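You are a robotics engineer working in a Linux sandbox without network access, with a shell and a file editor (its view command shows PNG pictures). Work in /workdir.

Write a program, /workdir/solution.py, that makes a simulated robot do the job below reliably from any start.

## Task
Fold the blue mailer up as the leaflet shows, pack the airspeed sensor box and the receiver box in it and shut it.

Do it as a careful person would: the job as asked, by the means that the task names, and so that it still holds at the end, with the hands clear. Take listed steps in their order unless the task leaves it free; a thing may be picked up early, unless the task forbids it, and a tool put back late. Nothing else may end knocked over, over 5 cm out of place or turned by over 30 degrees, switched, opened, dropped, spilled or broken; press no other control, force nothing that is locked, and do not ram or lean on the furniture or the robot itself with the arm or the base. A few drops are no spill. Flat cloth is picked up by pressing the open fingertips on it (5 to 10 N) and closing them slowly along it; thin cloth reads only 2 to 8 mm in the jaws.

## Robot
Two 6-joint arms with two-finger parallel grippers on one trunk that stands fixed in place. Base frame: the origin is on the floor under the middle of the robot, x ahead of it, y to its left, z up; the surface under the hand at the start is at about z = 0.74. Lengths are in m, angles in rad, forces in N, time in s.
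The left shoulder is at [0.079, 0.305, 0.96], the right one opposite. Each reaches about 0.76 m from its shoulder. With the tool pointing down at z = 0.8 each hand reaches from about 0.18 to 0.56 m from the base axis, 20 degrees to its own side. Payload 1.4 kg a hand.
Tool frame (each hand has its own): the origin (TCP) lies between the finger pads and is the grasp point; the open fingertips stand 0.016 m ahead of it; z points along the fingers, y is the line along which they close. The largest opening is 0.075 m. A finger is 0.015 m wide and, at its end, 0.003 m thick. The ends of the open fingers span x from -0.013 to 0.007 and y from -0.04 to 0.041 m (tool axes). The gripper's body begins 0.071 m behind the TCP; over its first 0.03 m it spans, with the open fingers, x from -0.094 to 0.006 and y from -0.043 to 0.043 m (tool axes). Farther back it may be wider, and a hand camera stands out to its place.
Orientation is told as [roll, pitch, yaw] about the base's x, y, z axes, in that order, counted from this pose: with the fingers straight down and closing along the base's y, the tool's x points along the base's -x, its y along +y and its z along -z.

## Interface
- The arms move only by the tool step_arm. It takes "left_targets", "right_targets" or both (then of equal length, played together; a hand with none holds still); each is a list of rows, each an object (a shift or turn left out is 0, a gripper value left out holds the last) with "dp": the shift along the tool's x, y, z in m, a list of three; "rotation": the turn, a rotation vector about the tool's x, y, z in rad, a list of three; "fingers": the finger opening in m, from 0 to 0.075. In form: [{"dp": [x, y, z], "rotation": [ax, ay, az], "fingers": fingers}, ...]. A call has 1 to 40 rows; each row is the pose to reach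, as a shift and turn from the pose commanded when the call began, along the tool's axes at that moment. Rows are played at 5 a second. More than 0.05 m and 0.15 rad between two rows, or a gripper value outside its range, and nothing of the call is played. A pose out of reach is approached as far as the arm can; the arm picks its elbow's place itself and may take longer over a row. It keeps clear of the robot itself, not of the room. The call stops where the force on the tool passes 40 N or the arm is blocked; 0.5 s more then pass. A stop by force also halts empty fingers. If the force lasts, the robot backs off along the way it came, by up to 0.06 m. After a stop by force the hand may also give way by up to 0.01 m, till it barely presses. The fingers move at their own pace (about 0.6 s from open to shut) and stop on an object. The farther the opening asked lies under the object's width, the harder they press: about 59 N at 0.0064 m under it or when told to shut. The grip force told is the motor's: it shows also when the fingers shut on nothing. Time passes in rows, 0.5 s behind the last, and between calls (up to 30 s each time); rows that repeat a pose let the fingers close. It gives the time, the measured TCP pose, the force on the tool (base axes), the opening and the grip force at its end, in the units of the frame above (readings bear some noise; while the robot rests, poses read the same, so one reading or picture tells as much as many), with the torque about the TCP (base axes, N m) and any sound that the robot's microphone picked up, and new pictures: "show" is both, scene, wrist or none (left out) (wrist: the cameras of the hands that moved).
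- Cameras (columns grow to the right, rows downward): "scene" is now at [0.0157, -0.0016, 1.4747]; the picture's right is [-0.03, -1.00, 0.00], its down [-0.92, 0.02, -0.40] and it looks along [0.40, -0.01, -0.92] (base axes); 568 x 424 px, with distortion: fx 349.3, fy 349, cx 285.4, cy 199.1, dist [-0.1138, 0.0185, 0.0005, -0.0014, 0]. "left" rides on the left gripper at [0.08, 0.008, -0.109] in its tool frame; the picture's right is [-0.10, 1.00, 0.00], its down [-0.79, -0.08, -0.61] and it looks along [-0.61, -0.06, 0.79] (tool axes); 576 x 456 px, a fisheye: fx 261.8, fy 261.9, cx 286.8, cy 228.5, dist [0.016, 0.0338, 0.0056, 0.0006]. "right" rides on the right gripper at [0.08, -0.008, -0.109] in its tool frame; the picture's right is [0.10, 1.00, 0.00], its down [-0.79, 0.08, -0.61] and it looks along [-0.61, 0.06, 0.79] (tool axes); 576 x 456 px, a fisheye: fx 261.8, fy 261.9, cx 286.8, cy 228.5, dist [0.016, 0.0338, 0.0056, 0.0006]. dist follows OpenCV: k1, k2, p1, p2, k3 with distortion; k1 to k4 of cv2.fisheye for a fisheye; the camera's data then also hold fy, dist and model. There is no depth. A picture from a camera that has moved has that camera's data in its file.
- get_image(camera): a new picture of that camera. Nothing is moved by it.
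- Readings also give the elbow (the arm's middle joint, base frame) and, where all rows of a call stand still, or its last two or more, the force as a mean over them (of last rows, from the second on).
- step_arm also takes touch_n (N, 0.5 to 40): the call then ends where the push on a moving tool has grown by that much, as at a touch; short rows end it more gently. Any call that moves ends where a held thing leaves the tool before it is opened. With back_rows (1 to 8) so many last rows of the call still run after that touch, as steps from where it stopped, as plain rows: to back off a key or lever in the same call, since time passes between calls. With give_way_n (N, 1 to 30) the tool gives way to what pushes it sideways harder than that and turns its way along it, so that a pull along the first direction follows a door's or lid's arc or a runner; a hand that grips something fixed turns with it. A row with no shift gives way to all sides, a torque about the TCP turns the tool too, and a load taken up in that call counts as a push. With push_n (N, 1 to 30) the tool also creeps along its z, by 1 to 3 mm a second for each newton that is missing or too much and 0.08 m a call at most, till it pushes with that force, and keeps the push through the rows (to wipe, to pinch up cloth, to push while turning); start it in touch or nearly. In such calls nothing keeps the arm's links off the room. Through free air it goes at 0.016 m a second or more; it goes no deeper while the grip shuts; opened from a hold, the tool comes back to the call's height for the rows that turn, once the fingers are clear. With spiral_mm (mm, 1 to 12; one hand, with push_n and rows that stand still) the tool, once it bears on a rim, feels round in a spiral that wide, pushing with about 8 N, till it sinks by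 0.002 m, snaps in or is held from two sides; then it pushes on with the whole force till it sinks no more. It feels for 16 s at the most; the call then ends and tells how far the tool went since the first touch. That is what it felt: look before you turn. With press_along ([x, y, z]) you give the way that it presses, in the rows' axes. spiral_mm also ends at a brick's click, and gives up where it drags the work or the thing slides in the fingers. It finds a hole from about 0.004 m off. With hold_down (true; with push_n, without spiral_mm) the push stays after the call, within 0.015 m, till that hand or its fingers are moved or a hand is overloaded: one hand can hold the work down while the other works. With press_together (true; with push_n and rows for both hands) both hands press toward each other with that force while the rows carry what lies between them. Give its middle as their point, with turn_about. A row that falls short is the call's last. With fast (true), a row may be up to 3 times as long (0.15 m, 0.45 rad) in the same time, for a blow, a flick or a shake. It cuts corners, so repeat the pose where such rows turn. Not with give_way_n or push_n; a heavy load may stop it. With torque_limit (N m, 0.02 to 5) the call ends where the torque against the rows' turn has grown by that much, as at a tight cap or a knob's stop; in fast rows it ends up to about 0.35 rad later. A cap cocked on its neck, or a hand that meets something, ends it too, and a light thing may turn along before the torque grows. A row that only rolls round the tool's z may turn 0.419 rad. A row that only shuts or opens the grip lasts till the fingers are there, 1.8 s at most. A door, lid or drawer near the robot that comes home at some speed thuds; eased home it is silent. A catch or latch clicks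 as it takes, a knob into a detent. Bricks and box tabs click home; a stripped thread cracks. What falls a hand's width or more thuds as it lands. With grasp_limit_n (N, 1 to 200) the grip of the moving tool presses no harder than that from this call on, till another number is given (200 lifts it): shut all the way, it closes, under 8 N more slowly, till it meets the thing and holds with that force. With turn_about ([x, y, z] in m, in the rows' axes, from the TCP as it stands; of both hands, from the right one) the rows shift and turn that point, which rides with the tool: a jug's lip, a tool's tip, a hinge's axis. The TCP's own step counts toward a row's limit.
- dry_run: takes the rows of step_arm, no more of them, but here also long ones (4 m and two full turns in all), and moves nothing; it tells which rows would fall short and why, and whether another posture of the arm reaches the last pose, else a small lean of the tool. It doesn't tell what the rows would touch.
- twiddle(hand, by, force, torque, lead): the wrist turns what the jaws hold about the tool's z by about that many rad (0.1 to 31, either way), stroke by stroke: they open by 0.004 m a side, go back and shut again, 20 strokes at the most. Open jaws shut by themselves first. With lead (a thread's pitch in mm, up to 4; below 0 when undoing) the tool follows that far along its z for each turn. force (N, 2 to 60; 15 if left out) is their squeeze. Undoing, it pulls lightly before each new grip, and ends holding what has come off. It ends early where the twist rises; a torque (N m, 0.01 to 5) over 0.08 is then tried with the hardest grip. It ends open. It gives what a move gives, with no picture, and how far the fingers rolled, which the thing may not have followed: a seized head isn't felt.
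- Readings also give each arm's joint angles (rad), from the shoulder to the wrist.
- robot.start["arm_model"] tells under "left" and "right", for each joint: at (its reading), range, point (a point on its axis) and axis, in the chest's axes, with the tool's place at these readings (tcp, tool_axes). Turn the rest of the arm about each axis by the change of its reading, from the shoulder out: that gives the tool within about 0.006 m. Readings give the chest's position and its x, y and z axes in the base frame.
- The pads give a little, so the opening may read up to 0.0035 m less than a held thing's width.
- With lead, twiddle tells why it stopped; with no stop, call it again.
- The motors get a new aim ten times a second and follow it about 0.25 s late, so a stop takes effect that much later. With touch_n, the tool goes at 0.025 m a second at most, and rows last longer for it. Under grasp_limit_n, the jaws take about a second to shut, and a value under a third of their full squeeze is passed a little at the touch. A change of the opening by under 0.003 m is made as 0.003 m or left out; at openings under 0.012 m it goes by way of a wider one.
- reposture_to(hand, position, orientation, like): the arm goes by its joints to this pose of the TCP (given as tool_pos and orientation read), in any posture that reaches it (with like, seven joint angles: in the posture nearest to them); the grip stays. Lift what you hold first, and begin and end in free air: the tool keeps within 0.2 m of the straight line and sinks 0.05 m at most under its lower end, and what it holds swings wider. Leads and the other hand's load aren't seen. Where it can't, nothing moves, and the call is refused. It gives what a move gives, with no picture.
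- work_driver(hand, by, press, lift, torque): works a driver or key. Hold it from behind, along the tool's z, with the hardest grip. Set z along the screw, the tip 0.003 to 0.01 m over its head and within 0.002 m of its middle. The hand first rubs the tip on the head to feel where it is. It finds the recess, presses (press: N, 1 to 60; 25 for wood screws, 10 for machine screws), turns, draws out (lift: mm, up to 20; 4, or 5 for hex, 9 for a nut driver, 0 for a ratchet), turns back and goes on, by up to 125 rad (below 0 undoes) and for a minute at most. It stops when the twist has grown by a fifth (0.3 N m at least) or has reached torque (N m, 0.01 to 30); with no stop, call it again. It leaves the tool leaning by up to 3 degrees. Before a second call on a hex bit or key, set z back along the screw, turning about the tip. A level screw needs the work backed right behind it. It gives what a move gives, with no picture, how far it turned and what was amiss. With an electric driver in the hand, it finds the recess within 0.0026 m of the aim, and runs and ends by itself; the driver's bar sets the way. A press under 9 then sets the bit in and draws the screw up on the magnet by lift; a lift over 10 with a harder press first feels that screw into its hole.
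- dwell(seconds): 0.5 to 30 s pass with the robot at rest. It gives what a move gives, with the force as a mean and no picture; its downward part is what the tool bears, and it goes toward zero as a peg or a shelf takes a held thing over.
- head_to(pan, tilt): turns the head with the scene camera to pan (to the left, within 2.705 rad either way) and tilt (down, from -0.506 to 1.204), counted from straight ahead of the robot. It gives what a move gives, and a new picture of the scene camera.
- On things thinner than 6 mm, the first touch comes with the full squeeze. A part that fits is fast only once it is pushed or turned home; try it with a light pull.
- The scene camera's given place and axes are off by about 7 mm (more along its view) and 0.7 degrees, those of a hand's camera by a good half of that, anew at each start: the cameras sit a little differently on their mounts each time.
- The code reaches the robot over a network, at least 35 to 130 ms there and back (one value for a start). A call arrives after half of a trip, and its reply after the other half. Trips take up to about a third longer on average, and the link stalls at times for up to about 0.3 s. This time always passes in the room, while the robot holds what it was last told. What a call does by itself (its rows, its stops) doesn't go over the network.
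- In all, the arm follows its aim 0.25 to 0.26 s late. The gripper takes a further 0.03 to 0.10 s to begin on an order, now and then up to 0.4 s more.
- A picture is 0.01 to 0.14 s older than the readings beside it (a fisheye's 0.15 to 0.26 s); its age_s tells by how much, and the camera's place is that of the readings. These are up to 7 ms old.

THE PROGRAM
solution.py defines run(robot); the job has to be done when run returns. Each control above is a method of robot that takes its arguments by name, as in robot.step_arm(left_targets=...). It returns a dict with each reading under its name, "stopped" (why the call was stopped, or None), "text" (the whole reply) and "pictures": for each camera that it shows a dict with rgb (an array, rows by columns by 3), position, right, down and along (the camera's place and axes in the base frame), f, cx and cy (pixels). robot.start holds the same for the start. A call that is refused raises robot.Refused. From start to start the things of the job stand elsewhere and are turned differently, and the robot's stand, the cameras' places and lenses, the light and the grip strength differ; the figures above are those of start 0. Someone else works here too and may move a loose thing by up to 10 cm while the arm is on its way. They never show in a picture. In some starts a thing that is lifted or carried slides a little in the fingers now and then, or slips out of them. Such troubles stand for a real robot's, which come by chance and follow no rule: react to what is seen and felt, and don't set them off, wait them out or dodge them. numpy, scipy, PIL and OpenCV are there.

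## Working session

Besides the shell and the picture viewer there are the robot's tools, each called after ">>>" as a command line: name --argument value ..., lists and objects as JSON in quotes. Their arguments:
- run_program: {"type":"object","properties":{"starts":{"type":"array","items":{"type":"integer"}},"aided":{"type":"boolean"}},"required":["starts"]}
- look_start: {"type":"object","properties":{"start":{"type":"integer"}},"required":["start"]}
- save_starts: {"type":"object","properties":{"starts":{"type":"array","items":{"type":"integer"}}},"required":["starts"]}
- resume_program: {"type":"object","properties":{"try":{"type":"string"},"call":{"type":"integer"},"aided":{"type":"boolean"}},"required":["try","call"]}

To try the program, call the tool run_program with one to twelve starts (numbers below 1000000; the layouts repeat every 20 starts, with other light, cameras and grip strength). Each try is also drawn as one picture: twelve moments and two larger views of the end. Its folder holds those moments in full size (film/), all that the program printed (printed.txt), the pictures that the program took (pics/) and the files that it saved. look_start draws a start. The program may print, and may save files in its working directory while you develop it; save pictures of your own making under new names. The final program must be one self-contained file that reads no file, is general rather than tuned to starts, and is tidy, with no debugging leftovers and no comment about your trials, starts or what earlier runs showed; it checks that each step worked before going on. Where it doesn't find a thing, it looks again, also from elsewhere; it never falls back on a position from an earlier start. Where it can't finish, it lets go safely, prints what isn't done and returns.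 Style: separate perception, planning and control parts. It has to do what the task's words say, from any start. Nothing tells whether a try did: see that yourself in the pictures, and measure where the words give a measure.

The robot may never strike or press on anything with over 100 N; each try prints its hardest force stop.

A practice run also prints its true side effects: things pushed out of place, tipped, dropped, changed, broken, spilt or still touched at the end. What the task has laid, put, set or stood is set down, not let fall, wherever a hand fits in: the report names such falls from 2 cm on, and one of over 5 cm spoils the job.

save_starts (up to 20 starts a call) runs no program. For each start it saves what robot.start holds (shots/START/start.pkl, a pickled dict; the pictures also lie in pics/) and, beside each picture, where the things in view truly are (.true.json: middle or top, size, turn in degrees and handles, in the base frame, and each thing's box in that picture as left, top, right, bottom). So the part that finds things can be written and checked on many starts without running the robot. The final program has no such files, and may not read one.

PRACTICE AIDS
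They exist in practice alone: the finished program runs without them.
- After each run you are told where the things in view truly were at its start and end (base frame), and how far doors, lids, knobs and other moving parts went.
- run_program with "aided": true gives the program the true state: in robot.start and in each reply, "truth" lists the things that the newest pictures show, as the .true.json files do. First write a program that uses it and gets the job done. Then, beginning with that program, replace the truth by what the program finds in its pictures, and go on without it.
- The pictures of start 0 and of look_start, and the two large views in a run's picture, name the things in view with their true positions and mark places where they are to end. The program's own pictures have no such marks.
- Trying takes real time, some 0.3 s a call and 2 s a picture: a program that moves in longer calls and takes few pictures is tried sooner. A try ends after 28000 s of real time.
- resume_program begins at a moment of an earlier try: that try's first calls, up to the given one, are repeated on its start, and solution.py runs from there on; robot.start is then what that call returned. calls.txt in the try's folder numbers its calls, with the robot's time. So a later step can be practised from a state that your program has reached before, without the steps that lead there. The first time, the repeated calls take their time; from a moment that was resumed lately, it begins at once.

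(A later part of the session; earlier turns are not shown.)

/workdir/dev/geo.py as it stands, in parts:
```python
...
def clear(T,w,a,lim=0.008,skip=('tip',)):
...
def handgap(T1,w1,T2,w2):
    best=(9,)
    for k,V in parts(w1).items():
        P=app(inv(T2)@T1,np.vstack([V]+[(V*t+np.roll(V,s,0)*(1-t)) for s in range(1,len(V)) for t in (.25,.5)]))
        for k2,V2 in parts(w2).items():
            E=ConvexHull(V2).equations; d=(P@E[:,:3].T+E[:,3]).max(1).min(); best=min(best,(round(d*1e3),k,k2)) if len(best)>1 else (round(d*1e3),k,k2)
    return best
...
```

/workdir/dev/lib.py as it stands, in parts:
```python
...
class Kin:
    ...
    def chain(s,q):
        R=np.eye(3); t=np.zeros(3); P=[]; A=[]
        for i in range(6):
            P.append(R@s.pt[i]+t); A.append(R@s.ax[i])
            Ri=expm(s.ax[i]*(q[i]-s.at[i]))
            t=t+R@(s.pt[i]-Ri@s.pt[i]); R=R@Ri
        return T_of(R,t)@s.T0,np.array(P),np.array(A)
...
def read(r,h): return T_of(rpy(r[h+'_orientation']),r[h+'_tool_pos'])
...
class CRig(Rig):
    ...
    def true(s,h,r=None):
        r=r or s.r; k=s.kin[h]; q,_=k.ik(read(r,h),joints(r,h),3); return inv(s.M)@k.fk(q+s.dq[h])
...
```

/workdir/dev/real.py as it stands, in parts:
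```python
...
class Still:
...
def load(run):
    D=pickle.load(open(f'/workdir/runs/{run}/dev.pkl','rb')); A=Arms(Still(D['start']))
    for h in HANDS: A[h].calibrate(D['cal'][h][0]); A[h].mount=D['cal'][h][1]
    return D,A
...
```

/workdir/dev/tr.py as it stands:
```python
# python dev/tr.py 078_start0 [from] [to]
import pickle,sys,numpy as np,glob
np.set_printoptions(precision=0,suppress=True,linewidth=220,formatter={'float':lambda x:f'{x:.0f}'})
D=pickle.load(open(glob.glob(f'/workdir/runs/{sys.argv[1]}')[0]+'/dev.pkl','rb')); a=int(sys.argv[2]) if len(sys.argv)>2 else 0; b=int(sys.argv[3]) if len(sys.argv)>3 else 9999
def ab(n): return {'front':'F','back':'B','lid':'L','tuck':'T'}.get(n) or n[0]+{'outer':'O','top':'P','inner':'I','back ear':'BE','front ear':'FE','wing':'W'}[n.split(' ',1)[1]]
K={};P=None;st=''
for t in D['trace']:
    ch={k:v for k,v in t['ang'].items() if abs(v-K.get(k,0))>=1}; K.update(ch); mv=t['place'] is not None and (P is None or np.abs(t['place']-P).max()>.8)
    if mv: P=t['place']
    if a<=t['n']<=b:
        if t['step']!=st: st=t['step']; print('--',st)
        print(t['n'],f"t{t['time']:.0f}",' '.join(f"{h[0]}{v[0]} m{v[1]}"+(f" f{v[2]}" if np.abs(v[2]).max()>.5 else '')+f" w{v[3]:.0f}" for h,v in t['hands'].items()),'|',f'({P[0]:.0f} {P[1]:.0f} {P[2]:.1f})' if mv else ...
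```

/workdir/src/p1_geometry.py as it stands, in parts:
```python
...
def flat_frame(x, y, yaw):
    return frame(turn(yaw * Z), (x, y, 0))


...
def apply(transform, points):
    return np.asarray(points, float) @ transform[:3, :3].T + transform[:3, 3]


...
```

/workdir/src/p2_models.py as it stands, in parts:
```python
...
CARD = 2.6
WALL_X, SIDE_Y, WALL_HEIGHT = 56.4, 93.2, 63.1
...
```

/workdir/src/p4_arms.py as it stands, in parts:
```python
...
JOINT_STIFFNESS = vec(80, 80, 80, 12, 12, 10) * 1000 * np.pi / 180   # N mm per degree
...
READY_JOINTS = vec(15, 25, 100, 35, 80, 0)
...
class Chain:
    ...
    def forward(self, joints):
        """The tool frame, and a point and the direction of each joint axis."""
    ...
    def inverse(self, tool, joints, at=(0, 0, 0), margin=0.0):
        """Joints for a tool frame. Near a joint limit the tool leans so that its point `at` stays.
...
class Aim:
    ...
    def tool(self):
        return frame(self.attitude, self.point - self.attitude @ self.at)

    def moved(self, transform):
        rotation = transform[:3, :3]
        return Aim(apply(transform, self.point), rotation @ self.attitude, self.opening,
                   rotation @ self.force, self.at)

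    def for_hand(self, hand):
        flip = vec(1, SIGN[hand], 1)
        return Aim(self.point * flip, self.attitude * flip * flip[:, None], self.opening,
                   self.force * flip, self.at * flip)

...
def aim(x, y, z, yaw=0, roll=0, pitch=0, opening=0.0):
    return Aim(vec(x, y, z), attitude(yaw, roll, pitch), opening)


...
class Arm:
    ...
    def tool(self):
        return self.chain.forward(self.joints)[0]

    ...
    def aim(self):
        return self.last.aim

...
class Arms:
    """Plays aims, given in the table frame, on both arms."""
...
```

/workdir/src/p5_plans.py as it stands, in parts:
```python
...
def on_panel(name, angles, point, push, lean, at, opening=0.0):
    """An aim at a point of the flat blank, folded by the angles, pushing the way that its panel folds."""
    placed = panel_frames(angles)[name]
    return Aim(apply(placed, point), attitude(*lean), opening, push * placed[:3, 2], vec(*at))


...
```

```bash
cd /workdir && sed -n 288,350p src/p6_job.py; python dev/tr.py 080_start12 100 150; python dev/tr.py 080_start2 100 220
```

```text
            self.move(hand, astride_side(22, 0, 94.5 - arm.opening / 2, -3), rest=10)
        self.move(hand, astride_side(22, 0, down=6), rest=5, grasp_limit_n=5)
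        self.move(hand, astride_side(18, 0, down=12), stride=3, rest=10)
        self.move(hand, astride_side(24, 30), rest=3, grasp_limit_n=200)
        self.move(hand, astride_side(95, 30))
        if self.arms.clicks == clicks:
            self.move(hand, over_side(90), rest=3)
            self.move(hand, over_side(70), over_side(66, 10), stride=10, rest=3)
            self.move(hand, over_side(68), over_side(100))
        self.expect(hand, outer=(90, 0, 100), top=(82, 0, 100), inner=(98, 0, 105), front=(88, 70, 95), back=(88, 70, 95),
                    back_ear=(90, 80, 100), front_ear=(90, 80, 100))
        self.withdraw(hand)
        self.let_go(OTHER[hand])
        self.withdraw(OTHER[hand])
        self.look()

    def fold_wing(self, hand):
        self.hold(OTHER[hand], HOLD_FLOOR_FRONT)
        fold, leave = folding_wing(163)
        self.move(hand, *fold[:3])
        self.move(hand, *fold[3:])
        self.arms.wait(15)
        self.move(hand, *leave, rest=0)
        self.expect(hand, wing=(96, 0, 115), lid=(0, -15, 15))
        self.withdraw(hand)
        self.let_go(OTHER[hand])
        self.withdraw(OTHER[hand])
        self.look()

    def pack(self, item):
        hand = self.pick(item)
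        spot = apply(self.mailer.pose, (2, 29 * SIGN[hand], 0))
        self.set_down(hand, item, (*spot[:2], self.mailer.place[2]), CARD, 82, 8)
        self.arms.play({hand: [self.arms[hand].aim.shifted(-50, 0, 15)]}, rest=0)
        self.withdraw(hand)
        self.look()

    def fold_tuck(self):
        hand = HANDS[int(self.mailer.place[1] < 0)]
        jaws = on_tuck(0, self.mailer["lid"], 40)
        self.move(hand, aim(0, 170, 260, 90, 0, 45, 40), jaws.backed(60), jaws)
        self.move(hand, jaws.opened(0), rest=4)
        self.move(hand, *(on_tuck(tuck, lid, down=4) for tuck, lid in ((20, 0), (45, 0), (70, 0), (88, 0))))
        self.arms.wait(10)
        self.move(hand, on_tuck(55, 0, down=1))
        self.move(hand, on_tuck(55, 0, 40), rest=3)
        self.move(hand, on_tuck(55, 0, 40).backed(60), rest=3)
        self.expect(hand, tuck=(49, 0, 80), lid=(0, -15, 15))
        self.look()

    def shut(self):
        hand = HANDS[int(self.mailer.place[1] < 0)]
        start = astride_lid(self.mailer["lid"] + 1, self.mailer["tuck"], 50, 0, 0, 60, gap=8)
        self.move(hand, aim(-40, 90, 270, 90, -20, 35, 60), start.shifted(0, 0, 40), start)
        self.move(hand, *shutting(), rest=3)
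        self.move(hand, on_lid(90, 10, 40), on_lid(90, 10, 40, gap=60), rest=0)
        self.expect(hand, lid=(91, 0, 95), tuck=(88, 40, 100), wing=(90, 80, 100))
        self.withdraw(hand)
        self.look()

    def steps(self):
        return [(self.survey,), (self.arrange,), (self.pry_wing,), (self.raise_back_wall,), (self.tilt_floor,),
                (self.fold_back_wall,), (self.fold_front_wall,),
-- tilt_floor
100 t160 l[470 79 127] m[2 0 -1] w2 | (414 -19 1.1) tilt36 lW=10 F=35 L=5 B=43
101 t162 r[340 -64 75] m[2 1 1] w0 |  tilt36 
102 t164 l[514 78 55] m[1 0 1] w2 | (422 -20 0.2) tilt3 lW=14 F=34 L=8 rO=1 B=52
103 t167 r[353 -184 140] m[0 -0 1] w75 |  tilt3 
-- fold_back_wall
105 t170 r[419 -208 103] m[0 -0 0] w0 |  tilt3 
107 t171 r[420 -208 28] m[1 -0 -2] w0 |  tilt3 
108 t174 r[420 -208 5] m[-0 -1 -1] f[0 0 -14] w0 | (420 -20 0.5)  rI=2 rP=1 rO=-3 B=55 F=40
109 t175 l[495 78 60] m[0 0 -3] f[-1 -0 0] w2 | (415 -20 2.1)  rI=0 lW=13 rP=0 rO=-0 L=6 B=63 F=35
110 t176 l[482 78 64] m[-2 2 -4] f[-2 -0 -2] w2 | (411 -19 3.0)  lW=11 L=7 B=74
111 t177 l[469 78 64] m[-1 3 -4] f[-1 -0 -5] w2 |  tilt1 lW=6 rO=-2 L=9
112 t178 l[456 77 61] m[-1 3 -2] f[-1 -0 -5] w2 |  tilt1 rI=2 lW=0 rO=-4
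113 t179 l[444 77 57] m[-3 1 -1] f[0 0 -5] w2 |  tilt1 lW=-5 rP=1 rO=-5
114 t181 l[434 77 50] m[-10 -1 -4] f[0 0 -5] w2 |  tilt1 lW=-8 lBE=-2 L=2
115 t182 l[428 77 45] m[-11 -1 -7] f[0 0 -6] w2 |  tilt2 rI=4 rO=-8 rBE=-2 lO=2 lBE=-4 L=4
116 t182 l[430 77 48] m[-13 -1 -9] f[0 0 -6] w2 |  tilt2 rBE=-3
118 t216 l[476 78 64] m[-4 -2 3] w2 | (413 -19 2.4) tilt1 rI=0 lW=-5 rP=-0 rO=1 rBE=-1 lBE=-1 L=2 lO=1
119 t218 l[476 78 64] m[-0 -0 -0] w50 |   lW=-0 rO=-0 B=80
120 t222 l[437 177 130] m[0 0 -1] w50 |   
121 t225 r[420 -208 110] m[0 -1 0] w0 |   
122 t227 l[347 141 140] m[-0 0 -0] w75 r[350 -188 140] m[-0 0 -1] w75 |   
-- fold_front_wall
125 t230 l[427 35 103] m[0 -0 0] w0 |   F=34
127 t232 l[430 35 28] m[-1 0 1] w0 |   
128 t235 l[430 35 5] m[-8 4 -7] f[0 0 -22] w0 |   
129 t239 r[293 -65 18] m[-3 -0 -1] w0 |   
130 t240 r[305 -65 18] m[3 2 4] f[1 0 1] w0 |   
131 t241 r[314 -66 31] m[5 4 5] f[2 0 1] w0 |   F=50
132 t242 r[329 -67 43] m[1 3 2] f[2 0 1] w0 | (415 -20 2.7)  F=62
133 t242 r[347 -68 48] m[-5 6 3] f[2 0 0] w0 |   F=74
134 t243 r[365 -70 48] m[-7 1 -2] f[2 0 -0] w0 | (419 -21 5.2)  F=81 B=78
135 t244 r[380 -67 50] m[-14 -2 -9] f[2 0 -1] w0 | (423 -21 7.7)  F=84
136 t245 r[397 -63 49] m[-19 -7 -14] f[2 0 -2] w0 | (430 -22 11.6)  B=77
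137 t245 r[403 -61 44] m[-21 -8 -16] f[2 0 -2] w0 | (433 -22 12.8)  F=86
138 t246 r[406 -60 42] m[-21 -11 -20] f[4 0 -5] w0 | (434 -22 13.3)  
140 t278 r[339 -65 47] m[-0 0 -1] w0 | (435 -22 14.3)  F=49
141 t280 r[339 -65 107] m[-1 1 1] w0 |   
142 t283 r[350 -188 140] m[-0 -1 0] w75 |   
143 t286 l[430 35 110] m[-1 -0 -2] w0 |   
144 t289 l[338 142 140] m[-0 1 -1] w75 |   B=76
-- fold_back_wall
100 t186 l[478 139 64] m[-1 -1 -0] w50 |   lW=3 L=1 B=80
101 t191 l[438 238 130] m[1 1 -0] w50 |   
102 t193 r[426 -147 110] m[0 -1 -0] w0 |   
103 t196 l[348 201 140] m[-0 0 -1] w74 r[355 -129 140] m[-1 0 -0] w75 |   F=34
-- fold_front_wall
106 t199 l[430 95 103] m[0 -1 -2] w0 |   F=33
108 t200 l[436 93 28] m[-2 -0 -2] w0 |   
109 t204 l[436 93 5] m[-7 3 -2] f[0 0 -22] w0 |   
110 t208 r[299 -8 16] m[-1 -2 -3] w0 |   
111 t208 r[311 -8 16] m[1 0 2] f[1 0 1] w0 | (418 39 3.3)  lO=0
112 t209 r[322 -7 32] m[2 0 -0] f[2 0 1] w0 |   F=49
113 t210 r[339 -7 47] m[-2 -2 -4] f[2 0 1] w0 |   F=62
114 t211 r[357 -6 53] m[-7 -1 -4] f[2 0 0] w0 | (420 39 4.2)  F=74 B=79
115 t212 r[374 -6 55] m[-9 -2 -5] f[2 0 -0] w0 |   F=88
116 t212 r[390 -5 53] m[-10 -1 -7] f[2 0 -1] w0 | (421 38 4.7)  F=107
117 t213 r[403 -5 49] m[-12 -0 -8] f[2 0 -2] w0 |   F=124
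118 t214 r[411 -5 44] m[-8 1 -4] f[2 0 -2] w0 |   F=135 rFE=-1 lFE=-1
119 t215 r[412 -6 39] m[-9 2 -2] f[4 0 -5] w0 |   F=137 rFE=-5 lFE=-5
121 t247 r[346 -8 47] m[-2 1 -1] w0 |   F=82 rFE=-1 lFE=-1
122 t249 r[346 -8 107] m[-1 0 -0] w0 |   
123 t252 r[358 -131 140] m[0 -1 -0] w75 |   
124 t255 l[436 93 110] m[0 -1 1] w0 |   
125 t258 l[343 199 140] m[-0 -0 -0] w75 |   B=78
-- fold_ears right
128 t261 l[420 81 103] m[1 -0 1] w0 |   
130 t262 l[423 80 28] m[-2 1 1] w0 |   
131 t266 l[423 80 5] m[-7 3 -1] f[0 0 -22] w0 |   
132 t268 r[506 -130 40] m[2 1 -3] w0 |   
133 t270 r[508 -88 30] m[3 -2 -1] w0 |   
134 t273 r[459 -14 20] m[9 3 9] f[2 2 -0] w0 |   rBE=148 B=69 L=-1
136 t305 r[435 -131 40] m[0 -0 -1] w0 |   rBE=89
137 t307 r[359 -101 31] m[-1 1 -1] w0 |   
138 t309 r[393 -20 20] m[-11 3 0] f[-3 2 -0] w0 |   rFE=159 F=76
140 t342 r[435 -131 40] m[0 0 -1] w0 |   rFE=96
141 t346 r[506 -112 33] m[-1 1 -2] w0 |   B=80
142 t351 r[363 -124 33] m[2 -1 -0] w0 |   F=83
143 t353 r[438 -161 90] m[-1 0 -0] w0 |   
144 t356 r[365 -132 140] m[-0 0 -0] w75 |   
-- pry_side right
147 t359 r[430 -197 30] m[0 0 0] w50 |   
149 t362 r[430 -186 0] m[-1 7 -2] f[-1 10 -4] w50 |   
150 t366 r[431 -202 78] m[1 0 -1] w50 |   rI=14 rP=1
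-- roll_side right
153 t370 r[441 -207 8] m[4 5 21] w0 | (422 38 4.6)  
154 t372 r[437 -151 51] m[-1 2 2] f[-0 1 1] w0 |   
155 t374 r[420 -57 88] m[-2 2 -1] f[-0 1 -0] w40 |   
156 t375 r[419 -40 79] m[-10 -0 -17] f[-0 2 -4] w40 |   
157 t376 r[418 -33 65] m[-6 -8 -15] f[0 -1 -4] w35 |   rFE=91 F=84
158 t378 r[418 -31 52] m[-4 -12 -12] f[0 -2 -2] w32 |   rFE=84
159 t379 r[418 -35 40] m[-5 -15 -10] f[0 -2 -1] w24 |   rFE=77 F=83
160 t381 r[419 -43 16] m[-11 -8 -11] f[0 0 -4] w32 |   
161 t383 r[419 -46 22] m[-4 -3 -9] f[0 0 2] w2 |   rFE=91
162 t386 r[420 -52 22] m[-5 1 -12] f[0 0 -6] w3 |   rFE=90
163 t389 r[420 -52 18] m[-5 1 -15] f[0 0 -12] w3 |   F=90
164 t391 r[420 -52 24] m[-2 -3 -2] w30 |   rFE=86 F=83
165 t392 r[420 -52 95] m[2 -2 -0] w30 |   
166 t394 r[418 -49 90] m[0 0 1] w0 |   
167 t396 r[418 -49 66] m[0 -6 -16] f[0 0 -10] w0 |   rFE=85 F=92
168 t398 r[418 -49 100] m[0 -1 -1] w0 |   F=83 rFE=88
169 t401 r[365 -132 140] m[-1 0 -1] w75 |   
170 t404 l[423 80 110] m[-0 -1 -0] w0 |   
171 t407 l[339 197 140] m[-1 -0 -1] w75 |   
-- fold_ears left
174 t410 r[429 -2 103] m[-1 2 -0] w0 |   
176 t412 r[431 -1 28] m[-2 2 -0] w0 |   
177 t415 r[431 -1 5] m[-8 -2 -5] f[0 0 -22] w0 |   
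178 t418 l[478 220 40] m[-1 -1 -1] w0 |   
179 t419 l[487 179 30] m[-1 -2 -3] w0 |   
180 t422 l[451 98 20] m[11 -0 7] f[3 -2 -0] w0 |   lBE=150 B=70
182 t455 l[408 210 40] m[1 0 1] w0 |   lBE=90
183 t457 l[338 167 31] m[-2 -1 -0] w0 |   
184 t459 l[385 92 20] m[-9 -4 0] f[-2 -2 -0] w0 |   lFE=155 F=77
186 t492 l[408 210 40] m[1 1 -0] w0 |   lFE=94
187 t496 l[481 203 33] m[-0 1 0] w0 |   B=80
188 t500 l[338 191 33] m[2 0 -1] w0 |   F=83
189 t502 l[406 240 90] m[-0 0 2] w0 |   
190 t505 l[339 199 140] m[0 -0 -0] w75 |   
-- pry_side left
193 t508 l[396 272 30] m[1 -0 0] w50 |   
195 t511 l[397 260 0] m[1 -5 2] f[1 -10 -4] w51 |   
196 t516 l[396 276 82] m[-1 0 -1] w50 |   lI=14
-- roll_side left
199 t519 l[400 284 8] m[-0 0 0] w0 |   
200 t521 l[404 228 51] m[-2 -2 -0] f[0 -1 1] w0 |   lI=25 lP=8 lO=15
201 t523 l[402 133 88] m[-1 1 1] f[0 -1 -0] w40 |   lI=23 lO=81
202 t524 l[403 116 79] m[-5 2 -2] f[0 -2 -4] w43 |   lP=14 lO=93 lFE=123 lI=26 lBE=108
203 t526 l[404 109 65] m[-3 0 1] f[-0 1 -4] w36 |   lP=67 lFE=129 lI=29 lBE=116
204 t528 l[404 107 52] m[3 -5 13] f[-0 2 -2] w32 |   lP=65 lI=37 lFE=122 lBE=108
205 t529 l[404 110 40] m[4 -7 25] f[-0 2 -1] w25 |   lP=60 lI=45 lFE=121
206 t531 l[403 119 16] m[9 -8 40] f[0 0 -4] w33 |   lP=52 lI=59 lFE=120 lBE=107
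207 t533 l[403 122 22] m[13 2 33] f[0 0 2] w10 | (422 37 4.5)  lP=44 lI=125 lO=90 lFE=90 lBE=90 F=81
208 t536 l[402 128 22] m[15 -4 15] f[0 0 -6] w13 |   lI=122 lP=50
209 t539 l[402 128 18] m[-1 -4 -10] f[0 0 -12] w12 |   lP=56
210 t541 l[402 128 24] m[1 -4 -1] w30 |   lI=117 lP=48 B=81
211 t542 l[402 128 95] m[0 -2 -0] w30 |   lI=69 lP=27 lFE=89 B=80 lO=52 lBE=88
212 t544 l[402 125 90] m[2 -1 1] w0 |   lI=74 lO=46
213 t546 l[402 125 66] m[1 -2 5] f[0 0 -10] w0 |   lI=90 lP=33 lBE=91 lO=39
214 t548 l[402 125 100] m[-0 -0 -0] w0 |   lI=69 lFE=90 lP=27 lBE=90 lO=41
215 t551 l[336 199 140] m[-1 -1 -0] w75 |   
216 t554 r[431 -1 110] m[0 1 -2] w0 |   
217 t557 r[360 -131 140] m[-3 -1 -2] w75 |   
-- fold_wing left
220 t560 r[414 1 103] m[1 -0 1] w0 |   
```

```bash
cd /workdir && cat dev/geo.py; python dev/tr.py 080_start7 122 145; python dev/tr.py 080_start0 110 150
```

```text
from lib import *
from scipy.spatial import ConvexHull
MM=1e-3
def rect(x0,x1,y0,y1): return [(x0,y0),(x1,y0),(x1,y1),(x0,y1)]
def sym(p): return p+[(x,-y) for x,y in p[::-1]]
PAN={}   # name: parent, hinge point, axis, outline
PAN['base']=(None,None,None,rect(-56.4,56.4,-93.2,93.2))
PAN['F']=('base',(-56.4,0),(0,1),sym([(-109.5,0),(-112.4,7),(-119.5,10),(-119.5,90),(-56.4,90)]))
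PAN['B']=('base',(56.4,0),(0,-1),rect(56.4,119.3,-90,90))
PAN['L']=('B',(119.3,0),(0,-1),rect(119.3,229.2,-82,82))
PAN['T']=('L',(229.2,0),(0,-1),sym([(229.2,77.6),(268,77.6),(278,75),(285.3,67.6),(288,57.6)]))
for c,s in (('l',1),('r',-1)):
    m=lambda p:[(x,s*y) for x,y in p]
    ear=[(59.6,90),(117.2,90),(115.6,119),(101.2,141.6),(60,141.6)]
    PAN[c+'BE']=('B',(0,s*90),(s,0),m(ear)); PAN[c+'FE']=('F',(0,s*90),(s,0),m([(-x,y) for x,y in ear]))
    PAN[c+'O']=('base',(0,s*93.2),(s,0),m(rect(-57.2,57.2,93.2,156.3)))
    PAN[c+'P']=(c+'O',(0,s*156.3),(s,0),m(rect(-53.4,53.4,156.3,163)))
    PAN[c+'I']=(c+'P',(0,s*163),(s,0),m([(-53.4,163),(53.4,163),(50.6,223.6),(-50.6,223.6)]))
    PAN[c+'W']=('L',(0,s*82),(s,0),m([(120.4,82),(126.8,100),(135,111.5),(144,120),(156,129),(168.8,136),(204,136),(223,84),(223,82)]))
def frames(a):
    T={}
    for n,(par,p,ax,_) in PAN.items():
        if par is None: T[n]=np.eye(4); continue
        p=np.array([*p,1.3])*MM; R=expm(np.radians(a.get(n,0))*np.array([*ax,0.])); T[n]=T[par]@T_of(R,p-R@p)
    return T
def polys(a):
    T=frames(a); return {n:app(T[n],np.c_[np.array(v[3]),np.full(len(v[3]),1.3)]*MM) for n,v in PAN.items()}
def _grid(o):
    o=np.array(o,np.float32); lo,hi=o.min(0),o.max(0)
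    P=[(x,y) for x in np.arange(lo[0],hi[0],4) for y in np.arange(lo[1],hi[1],4) if cv2.pointPolygonTest(o,(float(x),float(y)),False)>0]
    for a,b in zip(o,np.roll(o,-1,0)): P+=list(a+(b-a)*np.linspace(0,1,int(np.linalg.norm(b-a)/2)+2)[:,None])
    return np.c_[np.array(P),np.full(len(P),1.3)]*MM
GRID={n:_grid(v[3]) for n,v in PAN.items()}
def boxp(x0,x1,y0,y1,z0,z1): return np.array([(x,y,z) for x in(x0,x1) for y in(y0,y1) for z in(z0,z1)],float)
def parts(w):
    w=w*500; o={}
    for s,c in ((1,'+'),(-1,'-')):
        sec=lambda z,x0,x1,t:[(x,s*(w+y),z) for x in(x0,x1) for y in(0,t)]
        o['tip'+c]=np.array(sec(12,-8,3,2.3)+sec(0,-18,4,4))
        o['fin'+c]=np.array(sec(0,-18,4,4)+sec(-12,-29,4,6)+sec(-42,-55,6,17))
        o['root'+c]=np.array(sec(-42,-55,6,17)+sec(-58,-99,7,23)+sec(-72,-99,8,max(43-w,8) if w>16 else 27))
    o['body']=boxp(-94,6,-43,43,-101,-71)
    t=np.arange(8)*np.pi/4; o['motor']=np.array([(-44+33*np.cos(a),33*np.sin(a),z) for a in t for z in(-101,-270)])
    Rc=Ry(-37.7); o['cam']=boxp(-21,21,-21,21,-25,0)@Rc.T+[80,0,-109]
    o['stalk']=np.vstack([boxp(-15,-10,-6,6,-150,-140),boxp(85,90,-6,6,-145,-135)])
    return {k:v*MM for k,v in o.items()}
def clear(T,w,a,lim=0.008,skip=('tip',)):
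    Fr=frames(a); out=[]; Ti=inv(T)
    for k,V in parts(w).items():
        if k.startswith(skip): continue
        E=ConvexHull(V).equations
        z=app(T,V)[:,2].min()
        if z<lim and not k.startswith('fin'): out.append((k,'table',z))
        for n in PAN:
            d=(app(Ti@Fr[n],GRID[n])@E[:,:3].T+E[:,3]).max(1).min()-0.0013
            if d<lim: out.append((k,n,d))
    return ' '.join(f'{k}/{n}:{d*1e3:.0f}' for k,n,d in sorted(out,key=lambda o:o[2])[:5])
def handgap(T1,w1,T2,w2):
    best=(9,)
    for k,V in parts(w1).items():
        P=app(inv(T2)@T1,np.vstack([V]+[(V*t+np.roll(V,s,0)*(1-t)) for s in range(1,len(V)) for t in (.25,.5)]))
        for k2,V2 in parts(w2).items():
            E=ConvexHull(V2).equations; d=(P@E[:,:3].T+E[:,3]).max(1).min(); best=min(best,(round(d*1e3),k,k2)) if len(best)>1 else (round(d*1e3),k,k2)
    return best
def chest(T,w):
    d=9
    for k,V in parts(w).items():
        P=app(T,np.vstack([V]+[(V*t+np.roll(V,s,0)*(1-t)) for s in range(1,len(V)) for t in (.25,.5)]))
        d=min(d,np.hypot(np.maximum(P[:,0]-0.17,0),np.maximum(np.abs(P[:,2]-0.868)-0.028,0)).min())
    return round(d*1e3)
def draw(a,hands,name='tmp/a.png',views=((0,89.9),(0,0),(90,0),(35,30)),S=1000,size=400):
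    faces=[(P,(200,110,50)) for P in polys(a).values()]
    for T,w in hands:
        for V in parts(w).values():
            H=ConvexHull(V); faces+=[(app(T,V[f]),(110,110,110)) for f in H.simplices]
    ims=[]
    for az,el in views:
        c,s=cs(az); ce,se=cs(el); f=np.array([c*ce,s*ce,-se]); r=np.array([s,-c,0]); u=np.cross(r,f); im=np.full((size,size,3),255,np.uint8); Z=np.full((size,size),9.)
        yy,xx=np.mgrid[:size,:size]
        for P,col in faces:
            Q=P-[0,0,0.08]; uv=np.c_[size/2+S*Q@r,size/2-S*Q@u]; d=Q@f; m=np.zeros((size,size),np.uint8); cv2.fillPoly(m,[uv.round().astype(np.int32)],1); m=m>0
            co=np.linalg.lstsq(np.c_[uv,np.ones(len(uv))],d,rcond=None)[0]; D=np.clip(co[0]*xx[m]+co[1]*yy[m]+co[2],d.min(),d.max()); n=np.linalg.svd(P-P.mean(0))[2][2]
            ok=D<Z[m]; iy,ix=yy[m][ok],xx[m][ok]; Z[iy,ix]=D[ok]; im[iy,ix]=np.array(col)*(0.55+0.6*abs(n@[0.3,0.5,0.8]))
        ims.append(im)
    cv2.imwrite(name,np.hstack(ims))
def att(yaw=0,roll=0,pitch=0,h='right'):
    """Right-hand attitude; mirrored for the left. roll>0 leans the hand outward, pitch>0 camera down."""
    s=1 if h=='right' else -1
    return Rz(s*yaw)@Rx(s*roll)@Ry(-pitch)@R0
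_st=pickle.load(open('/workdir/shots/9/start.pkl','rb')); KIN={h:Kin(_st,h) for h in HANDS}
def reach(h,T,x0=0.39,y0=0):
    k=KIN[h]; Tb=T_of(np.eye(3),[x0,y0,0.74])@T; s=1 if h=='right' else -1
    q,e=k.ik(Tb,[s*0.5,0.6,1.8,0.6,1.57,0],80)
    m=np.minimum(q-k.lo,k.hi-q); return ('FAIL' if e>1e-3 else f'm{m.min():.2f}(j{m.argmin()+1})')+f' ch{chest(Tb,0)}'
-- fold_ears right
124 t252 l[419 41 103] m[2 -1 1] w0 |   B=79
126 t253 l[420 41 28] m[-1 -0 -1] w0 |   
127 t256 l[420 41 5] m[-6 3 -4] f[0 0 -22] w0 |   
128 t259 r[495 -172 40] m[-0 1 5] w0 |   
129 t261 r[498 -130 30] m[0 1 2] w0 |   
130 t264 r[452 -54 20] m[14 1 11] f[2 2 -0] w0 |   rBE=11 B=73
132 t296 r[425 -171 40] m[-0 -2 0] w0 |   rBE=13
133 t298 r[349 -137 31] m[-1 0 -0] w0 |   
134 t300 r[386 -57 20] m[-9 4 -0] f[-3 2 -0] w0 |   rFE=158 F=75
136 t333 r[425 -171 40] m[1 0 -2] w0 |   rFE=96
-- fold_front_wall
111 t212 l[430 -14 103] m[1 -1 0] w0 |   
113 t213 l[432 -14 28] m[-1 -1 -1] w0 |   
114 t216 l[432 -14 5] m[-6 4 -3] f[0 0 -22] w0 |   
115 t220 r[288 -105 17] m[1 0 -1] w0 |   
116 t221 r[300 -105 17] m[5 0 2] f[1 -0 1] w0 |   
117 t222 r[309 -106 32] m[5 0 2] f[2 -0 1] w0 |   F=47
118 t223 r[324 -106 46] m[1 -2 -1] f[2 -0 1] w0 |   F=59
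119 t224 r[343 -108 50] m[-5 0 -1] f[2 -0 0] w0 |   F=73
120 t225 r[361 -109 52] m[-7 2 -2] f[2 -0 -0] w0 |   F=89
121 t226 r[377 -111 51] m[-11 2 -3] f[2 -0 -1] w0 |   F=105
122 t226 r[392 -112 46] m[-13 3 -5] f[2 -0 -2] w0 |   F=124
123 t227 r[401 -113 41] m[-15 3 -5] f[2 -0 -2] w0 |   F=135 lFE=-1 rFE=-1
124 t228 r[403 -113 38] m[-16 3 -5] f[4 -0 -5] w0 |   F=138 rFE=-6 lFE=-6
126 t260 r[335 -109 47] m[1 -1 0] w0 | (415 -71 -1.7)  F=83 rFE=-1 lFE=-1
127 t262 r[335 -109 107] m[-0 -1 1] w0 |   
128 t265 r[337 -232 140] m[-0 0 -1] w75 |   
129 t268 l[432 -14 110] m[-1 -0 -0] w0 |   
130 t271 l[348 98 140] m[-0 2 -1] w75 |   
-- fold_ears right
133 t274 l[418 -28 103] m[0 1 -0] w0 |   
135 t276 l[419 -29 28] m[0 2 -0] w0 |   
136 t279 l[419 -29 5] m[-5 7 -4] f[0 0 -22] w0 |   
137 t282 r[477 -248 40] m[-3 -1 -2] w0 |   
138 t284 r[483 -206 31] m[-1 1 -2] w0 |   
139 t287 r[444 -127 20] m[9 -0 6] f[3 2 -0] w0 |   rBE=147 B=71
141 t319 r[407 -241 40] m[-2 0 -1] w0 |   rBE=88
142 t321 r[335 -201 32] m[1 0 0] w0 |   
143 t323 r[378 -125 20] m[-8 5 -2] f[-2 2 -0] w0 |   rFE=160 F=77
145 t356 r[407 -241 40] m[1 1 -0] w0 |   rFE=97
146 t360 r[479 -230 33] m[1 -2 -0] w0 |   B=81 L=-1
```

```bash
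cd /workdir && cat runs/080_start7/printed.txt | cut -c1-200; python - <<'E'
import pickle,numpy as np
np.set_printoptions(precision=1,suppress=True)
D=pickle.load(open('/workdir/runs/080_start7/dev.pkl','rb'))
for t in D['trace']:
    if t['n'] in (120,128,129,130): print(t['n'],t['place'],{k:(v['centre'],v['yaw']) for k,v in t['items'].items()},t['hands'])
print(D['G'])
E
ls runs/080_start7 runs/080_start7/film
```

```text
0 survey @0 t0
   [421.5  47.2   6.8] [290.   0.   5.] [array([623. , 272. ,  80.8]), array([ 668.5, -114. ,  167. ])]
1 arrange @33 t40
2 pry_wing @44 t60
  look 54 [284.4  -2.9   5.7] lW=11 
3 raise_back_wall @55 t79
4 tilt_floor @68 t103
  look 71 [420.8   0.7  -1.9] lW=13 F=2 L=12 B=57 
  look 81 [417.   -0.5  -0.9] L=8 B=52 
5 fold_back_wall @81 t125
  look 101 [411.5   1.3   0.5] lW=1 B=80 
6 fold_front_wall @101 t186
  look 123 [415.5  -0.8   2.6] B=78 F=82 
7 fold_ears right @123 t248
  look 125 [416.7  -0.7   2.7]   PLACE-ERR[-4.4 -3.9 -0.1]
FAILED 136 Trouble("a place is out of the right arm's reach") 
120 [416.7  -0.7   2.7] {'airspeed sensor box': ([0.621, 0.273, 0.749], 85.0), 'receiver box': ([0.667, -0.115, 0.749], 167.0)} {'left': (array([432. ,  53.6, 109.6]), array([-1.5, -2.1,  0. ]), array([0., 0., 0.]), 0.0, [-2.3, 1.2, -0.4])}
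128 [416.6  -0.8   2.6] {'airspeed sensor box': ([0.621, 0.273, 0.749], 85.0), 'receiver box': ([0.667, -0.115, 0.749], 167.0)} {'right': (array([ 494.7, -172.3,   40. ]), array([-0.3,  0.8,  5.1]), array([0., 0., 0.]), 0.0, [-4.2, 0.5, 1.4])}
129 [416.6  -0.8   2.6] {'airspeed sensor box': ([0.621, 0.273, 0.749], 85.0), 'receiver box': ([0.667, -0.115, 0.749], 167.0)} {'right': (array([ 498.2, -130. ,   30.2]), array([0.5, 0.9, 1.6]), array([0., 0., 0.]), 0.0, [-1.8, -0.4, 1.6])}
130 [416.6  -0.8   2.6] {'airspeed sensor box': ([0.621, 0.273, 0.749], 85.0), 'receiver box': ([0.667, -0.115, 0.749], 167.0)} {'right': (array([452.3, -54.2,  19.8]), array([13.8,  1.5, 11.3]), array([ 2.5,  1.8, -0.3]), 0.0, [-0.7, -0.3, 0.3])}
[[ 1.  -0.   0.   0.4]
 [ 0.   1.   0.  -0.9]
 [ 0.   0.   1.   0. ]
 [ 0.   0.   0.   1. ]]
runs/080_start7:
calls.txt
dev.pkl
film
film.png
pics
printed.txt
solution.py

runs/080_start7/film:
00_0s.png
01_19s.png
02_36s.png
03_48s.png
04_70s.png
05_88s.png
06_106s.png
07_128s.png
08_183s.png
09_205s.png
10_264s.png
11_333s.png
```

```bash
cd /workdir && tail -5 runs/080_start0/printed.txt | cut -c1-300; tail -3 runs/080_start0/calls.txt | cut -c1-400; python - <<'E'
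import json,glob,numpy as np,pickle
for s in range(20):
    T={}
    for f in glob.glob(f'/workdir/shots/{s}/pics/*.true.json'):
        d=json.load(open(f))
        for t in (d if isinstance(d,list) else d.get('things',[])): T[t['name']]=t
    if s==0: print([(k,v.get('centre'),v.get('size')) for k,v in T.items() if not k.startswith('blue mailer ')])
    print(s,{k[:9]:np.int32(1000*np.array(v['centre'][:2])).tolist() for k,v in T.items() if 'centre' in v and not k.startswith('blue mailer ')})
E
```

```text
6 fold_front_wall @110 t208
  look 132 [411.9 -69.7  -1.6] B=81 F=83 
7 fold_ears right @132 t271
  !! 147 ["right hand out of reach, approached as far as the arm can: row 9 (row 9: the arm would meet the robot's body; "]
FAILED 147 Trouble('a row fell short') 
145 356.1 s step_arm
146 360.2 s step_arm
147 362.7 s step_arm
[('blue mailer', [0.315, -0.169, 0.741], [0.186, 0.113, 0.003]), ('airspeed sensor box', [0.493, 0.107, 0.749], [0.076, 0.048, 0.019]), ('receiver box', [0.515, -0.366, 0.749], [0.064, 0.042, 0.018]), ('spruce stringer', [0.367, 0.372, 0.758], [0.326, 0.006, 0.008]), ('carbon tube', [0.367, 0.412, 0.759], [0.326, 0.01, 0.01]), ('leading edge strip', [0.367, 0.325, 0.765], [0.306, 0.018, 0.023]), ('strip holder', [0.367, 0.33, 0.75], [0.196, 0.22, 0.02]), ('trailing edge strip', [0.367, 0.262, 0.76], [0.306, 0.038, 0.013]), ('battery pack', [0.357, -0.515, 0.75], [0.034, 0.07, 0.02]), ('clamp bar', [0.337, -0.665, 0.746], [0.086, 0.013, 0.013]), ('autopilot', [0.462, -0.515, 0.748], [0.036, 0.05, 0.017])]
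0 {'blue mail': [315, -169], 'airspeed ': [493, 107], 'receiver ': [515, -366], 'spruce st': [367, 372], 'carbon tu': [367, 412], 'leading e': [367, 325], 'strip hol': [367, 330], 'trailing ': [367, 262], 'battery p': [357, -515], 'clamp bar': [337, -665], 'autopilot': [462, -515]}
1 {'blue mail': [238, -30], 'airspeed ': [468, 168], 'receiver ': [489, -219], 'carbon tu': [317, 462], 'spruce st': [317, 422], 'leading e': [317, 375], 'strip hol': [317, 380], 'battery p': [307, -465], 'trailing ': [317, 312], 'clamp bar': [287, -615], 'autopilot': [412, -465], 'satellite': [502, -465], 'wing pane': [620, 715], 'antenna h': [502, -465]}
2 {'blue mail': [246, 100], 'airspeed ': [509, 387], 'receiver ': [483, -153], 'clamp bar': [287, -465], 'satellite': [502, -315], 'autopilot': [412, -315], 'battery p': [307, -315], 'antenna h': [502, -315], 'peg strip': [287, -615]}
3 {'blue mail': [306, 28], 'airspeed ': [511, 203], 'receiver ': [500, -211], 'carbon tu': [367, 562], 'spruce st': [367, 522], 'leading e': [367, 475], 'strip hol': [367, 480], 'trailing ': [367, 412], 'clamp bar': [337, -515], 'battery p': [357, -365], 'autopilot': [462, -365], 'peg strip': [337, -665], 'satellite': [552, -365]}
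4 {'blue mail': [261, 84], 'airspeed ': [381, 366], 'receiver ': [450, -150], 'clamp bar': [287, -465], 'battery p': [307, -315], 'autopilot': [412, -315], 'satellite': [502, -315], 'peg strip': [287, -615]}
5 {'blue mail': [263, 73], 'airspeed ': [463, 262], 'receiver ': [350, -213], 'trailing ': [317, 412], 'leading e': [317, 475]}
6 {'blue mail': [351, -69], 'airspeed ': [612, 164], 'receiver ': [599, -231], 'leading e': [417, 425], 'spruce st': [417, 472], 'strip hol': [417, 430], 'carbon tu': [417, 512], 'trailing ': [417, 362], 'battery p': [407, -415]}
7 {'blue mail': [422, 48], 'airspeed ': [621, 273], 'receiver ': [667, -115], 'leading e': [467, 475], 'spruce st': [467, 522], 'trailing ': [467, 412], 'strip hol': [467, 480], 'carbon tu': [467, 562]}
8 {'blue mail': [273, 13], 'airspeed ': [512, 215], 'receiver ': [420, -215], 'carbon tu': [317, 512], 'spruce st': [317, 472], 'leading e': [317, 425], 'strip hol': [317, 430], 'trailing ': [317, 362], 'battery p': [307, -415], 'clamp bar': [287, -565], 'autopilot': [412, -415], 'satellite': [502, -415], 'antenna h': [502, -415], 'peg strip': [287, -715]}
9 {'blue mail': [315, -36], 'airspeed ': [467, 218], 'receiver ': [572, -236], 'carbon tu': [367, 462], 'spruce st': [367, 422], 'leading e': [367, 375], 'battery p': [357, -465], 'strip hol': [367, 380], 'trailing ': [367, 312], 'clamp bar': [337, -615], 'autopilot': [462, -465], 'satellite': [552, -465], 'peg strip': [337, -765], 'antenna h': [552, -465]}
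10 {'blue mail': [247, -39], 'airspeed ': [432, 213], 'receiver ': [446, -272], 'battery p': [307, -465], 'clamp bar': [287, -615], 'autopilot': [412, -465]}
11 {'blue mail': [281, -110], 'airspeed ': [466, 136], 'receiver ': [516, -346], 'carbon tu': [317, 412], 'spruce st': [317, 372], 'leading e': [317, 325], 'strip hol': [317, 330], 'trailing ': [317, 262]}
12 {'blue mail': [314, -46], 'airspeed ': [536, 44], 'receiver ': [479, -325], 'leading e': [367, 375], 'spruce st': [367, 422], 'carbon tu': [367, 462], 'strip hol': [367, 380], 'trailing ': [367, 312]}
13 {'blue mail': [303, -125], 'airspeed ': [562, 166], 'receiver ': [518, -350], 'leading e': [367, 375], 'spruce st': [367, 422], 'carbon tu': [367, 462], 'strip hol': [367, 380], 'trailing ': [367, 312]}
14 {'blue mail': [280, 36], 'airspeed ': [553, 279], 'receiver ': [566, -58], 'carbon tu': [367, 562], 'spruce st': [367, 522], 'leading e': [367, 475], 'strip hol': [367, 480], 'trailing ': [367, 412]}
15 {'blue mail': [323, -9], 'airspeed ': [541, 203], 'receiver ': [473, -257], 'leading e': [367, 475], 'spruce st': [367, 522], 'carbon tu': [367, 562], 'strip hol': [367, 480], 'trailing ': [367, 412], 'battery p': [357, -365]}
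16 {'blue mail': [330, 63], 'airspeed ': [540, 311], 'receiver ': [476, -178], 'clamp bar': [387, -465], 'peg strip': [387, -615], 'battery p': [407, -315], 'autopilot': [512, -315], 'trailing ': [417, 462]}
17 {'blue mail': [272, -145], 'airspeed ': [479, 151], 'receiver ': [523, -323], 'carbon tu': [367, 412], 'spruce st': [367, 372], 'leading e': [367, 325], 'strip hol': [367, 330], 'trailing ': [367, 262], 'battery p': [357, -515]}
18 {'blue mail': [402, -87], 'airspeed ': [616, 204], 'receiver ': [595, -215], 'carbon tu': [467, 462], 'spruce st': [467, 422], 'leading e': [467, 375], 'strip hol': [467, 380], 'trailing ': [467, 312]}
19 {'blue mail': [287, 49], 'airspeed ': [513, 283], 'receiver ': [457, -190], 'carbon tu': [367, 562], 'spruce st': [367, 522], 'leading e': [367, 475], 'clamp bar': [337, -515], 'battery p': [357, -365], 'strip hol': [367, 480], 'trailing ': [367, 412], 'autopilot': [462, -365], 'peg strip': [337, -665], 'satellite': [552, -365], 'antenna h': [552, -365]}
```

```bash
cd /workdir && python dev/mock3.py -100,0,70 425; python dev/mock3.py -100,70 440
```

```text
-100.0 7 fold_ears ['right'] {'lean': (8, 'r')} 
-100.0 9 roll_side ['right'] {'gap': (14, 'root-', 'root+')} 
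-100.0 12 roll_side ['left'] {'gap': (14, 'body', 'root+')} 
-100.0 13 fold_wing ['left'] {'gap': (12, 'fin+', 'body')} 
-100.0 14 fold_wing ['right'] {'lean': (10, 'r'), 'gap': (12, 'body', 'tip+')} 
-100.0 17 fold_tuck [] {'lean': (7, 'r')} 
time 627
0.0 9 roll_side ['right'] {'gap': (14, 'root-', 'root+')} 
0.0 12 roll_side ['left'] {'gap': (14, 'body', 'root+')} 
0.0 13 fold_wing ['left'] {'gap': (12, 'fin+', 'body')} 
0.0 14 fold_wing ['right'] {'gap': (12, 'body', 'tip+')} 
0.0 17 fold_tuck [] {'lean': (5, 'l')} 
0.0 18 shut [] {'lean': (3, 'l')} 
time 627
70.0 5 fold_back_wall [] {'lean': (7, 'l')} 
70.0 9 roll_side ['right'] {'gap': (14, 'root-', 'root+')} 
70.0 10 fold_ears ['left'] {'lean': (5, 'l')} 
70.0 12 roll_side ['left'] {'gap': (14, 'body', 'root+')} 
70.0 13 fold_wing ['left'] {'lean': (7, 'l'), 'gap': (12, 'fin+', 'body')} 
70.0 14 fold_wing ['right'] {'gap': (12, 'body', 'tip+')} 
70.0 17 fold_tuck [] {'lean': (6, 'l')} 
time 628
-100.0 7 fold_ears ['right'] {'lean': (9, 'r')} 
-100.0 9 roll_side ['right'] {'gap': (14, 'root-', 'root+')} 
-100.0 12 roll_side ['left'] {'gap': (14, 'body', 'root+')} 
-100.0 13 fold_wing ['left'] {'gap': (12, 'fin+', 'body')} 
-100.0 14 fold_wing ['right'] {'lean': (12, 'r'), 'gap': (12, 'body', 'tip+')} 
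-100.0 17 fold_tuck [] {'lean': (7, 'r')} 
-100.0 18 shut [] {'lean': (3, 'r')} 
time 627
70.0 5 fold_back_wall [] {'lean': (7, 'l')} 
70.0 9 roll_side ['right'] {'gap': (14, 'root-', 'root+')} 
70.0 10 fold_ears ['left'] {'lean': (6, 'l')} 
70.0 12 roll_side ['left'] {'gap': (14, 'body', 'root+')} 
70.0 13 fold_wing ['left'] {'lean': (9, 'l'), 'gap': (12, 'fin+', 'body')} 
70.0 14 fold_wing ['right'] {'gap': (12, 'body', 'tip+')} 
70.0 17 fold_tuck [] {'lean': (5, 'l')} 
70.0 18 shut [] {'lean': (3, 'l')} 
time 628
```

```bash
cd /workdir && cat > dev/chk.py <<'E'
import sys; sys.path.insert(0,'/workdir/dev')
import geo,numpy as np
exec(open('/workdir/dev/real.py').read())
def M(a,h='left'): T=a.for_hand(h).tool.copy(); T[:3,3]/=1000; return T
def gap(a,b): return geo.handgap(M(a),a.opening/1000,M(b,'right'),b.opening/1000)
def clr(a,ang,h='left',lim=8): return geo.clear(M(a,h),a.opening/1000,ang,lim/1000)
ST=pickle.load(open('/workdir/shots/9/start.pkl','rb')); AR=Arms(Still(ST))
def comp(a,h='left',x0=420,y0=0):
    g=a.for_hand(h).moved(flat_frame(x0,y0,0)); j,_,lean=AR[h].chain.inverse(g.tool,READY_JOINTS,g.at,6); t,p,ax=AR[h].chain.forward(j)
    L=np.cross(ax,apply(t,g.at)-p); return (L.T*np.radians(1)/JOINT_STIFFNESS)@L,j,lean
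E
cat > tmp/t1.py <<'E'
exec(open('/workdir/dev/chk.py').read())
np.set_printoptions(precision=1,suppress=True)
for roll in (-22,-10,0):
    print(roll,comp(on_panel("front",{"front":90},(-WALL_X-55,42,-2),0,(90,roll,42),(3,0,16)))[0].tolist().__repr__()[:0],comp(on_panel("front",{"front":90},(-WALL_X-55,42,-2),0,(90,roll,42),(3,0,16)))[0].ravel())
for hx,hy,hr,hp in ((18,55,-10,35),(15,40,-10,35),(15,35,-10,38),(10,30,-10,38),(15,30,-5,38)):
    H=aim(hx,hy,CARD,90,hr,hp); print((hx,hy,hr,hp),clr(H,dict(B=78,F=140)))
    for py,pr,pp in ((42,-22,42),(30,-22,46),(22,-22,48),(22,-12,48)):
        P=[on_panel("front",{"front":f},(-WALL_X-55,py,-2),0,(90,pr,pp),(3,0,16)) for f in (90,115,142)]
        print('    ',(py,pr,pp),[gap(H,p)[0] for p in P],clr(P[2],dict(B=78,F=140),'right'))
E
python tmp/t1.py
```

```text
-22  [ 6.4 -0.5  3.8 -0.5  4.8 -3.2  3.8 -3.2  4.8]
-10  [ 7.1 -0.7  3.2 -0.7  4.5 -2.8  3.2 -2.8  3.9]
0  [ 7.3 -0.8  2.4 -0.8  4.3 -2.5  2.4 -2.5  3.4]
(18, 55, -10, 35) fin-/F:1 root-/F:1 root-/lFE:3 fin-/lFE:3 fin-/base:8
     (42, -22, 42) [54, 53, 51] fin-/F:7 fin+/F:7
     (30, -22, 46) [51, 45, 47] fin-/F:6 fin+/F:6
     (22, -22, 48) [50, 39, 41] fin-/F:5 fin+/F:6
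     (22, -12, 48) [42, 39, 41] fin-/F:5 fin+/F:6
(15, 40, -10, 35) fin-/F:-2 root-/F:-0 fin+/base:7 fin-/base:7
     (42, -22, 42) [47, 39, 37] fin-/F:7 fin+/F:7
     (30, -22, 46) [42, 31, 32] fin-/F:6 fin+/F:6
     (22, -22, 48) [35, 26, 27] fin-/F:5 fin+/F:6
     (22, -12, 48) [35, 25, 27] fin-/F:5 fin+/F:6
(15, 35, -10, 38) fin-/F:-2 root-/F:-1 fin+/base:7 fin-/base:7
     (42, -22, 42) [47, 40, 38] fin-/F:7 fin+/F:7
     (30, -22, 46) [43, 32, 33] fin-/F:6 fin+/F:6
     (22, -22, 48) [37, 26, 28] fin-/F:5 fin+/F:6
     (22, -12, 48) [35, 26, 28] fin-/F:5 fin+/F:6
(10, 30, -10, 38) fin-/F:-6 root-/F:-1 fin+/base:7 fin-/base:7
     (42, -22, 42) [42, 35, 32] fin-/F:7 fin+/F:7
     (30, -22, 46) [39, 27, 28] fin-/F:6 fin+/F:6
     (22, -22, 48) [32, 22, 23] fin-/F:5 fin+/F:6
     (22, -12, 48) [29, 21, 23] fin-/F:5 fin+/F:6
(15, 30, -5, 38) fin-/F:1 root-/F:1 fin+/base:7 fin-/base:7
     (42, -22, 42) [47, 37, 33] fin-/F:7 fin+/F:7
     (30, -22, 46) [41, 35, 28] fin-/F:6 fin+/F:6
     (22, -22, 48) [40, 33, 24] fin-/F:5 fin+/F:6
     (22, -12, 48) [34, 24, 23] fin-/F:5 fin+/F:6
```

```bash
cd /workdir && ls runs | tail -32 | tr '\n' ' '; cut -c1-190 runs/070_start9/printed.txt | tail -60
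```

```text
063_start9 064_start9 065_start9 066_start9 067_start9 068_start9 069_start9 070_start9 071_start9 072_start9 073_start9 074_start9 075_start9 076_start9 077_start0 077_start11 077_start12 077_start14 077_start2 077_start7 078_start0 078_start12 078_start2 078_start7 079_start0 079_start10 079_start3 079_start6 080_start0 080_start12 080_start2 080_start7 140 deep w32.4 ft[-0.1, -1.1, 0.5] err [-1.6 -1.6 -3.4] B=88 F=89 lBE=90 lFE=90 lI=60 lO=89 lP=98 box 0,-0,0.0
141 shut w8.6 ft[1.3, 0.8, -4.2] err [-0.7  5.2 -6.7] B=88 F=89 lBE=90 lFE=90 lI=110 lO=90 lP=70 box 0,-1,-0.1
142 5N w9.4 ft[2.8, -2.3, -0.5] err [-1.1  1.  -8.3] B=88 F=89 lBE=90 lFE=90 lI=109 lO=90 lP=71 box 0,-0,0.0
!! 4  ['heard: click, click']
143 wipe w9.4 ft[1.3, -0.3, 6.0] err [-2.7  0.9 -6.7] B=88 F=89 lBE=90 lFE=90 lI=100 lO=90 lP=80 box 0,-0,0.0
145 open w29.9 ft[-0.4, 0.5, 0.0] err [-1.5  2.2 -3.6] B=88 F=89 lBE=90 lFE=90 lI=98 lO=90 lP=81 box 0,-0,0.0
147 press w0.0 ft[0.6, 0.2, 9.9] err [-2.8 -0.3 -0.2] B=89 F=89 L=-1.5 lBE=90 lFE=90 lI=97 lO=90 lP=82 rBE=90 rI=98 rO=90 rP=81 box 0,-0,0.0
```

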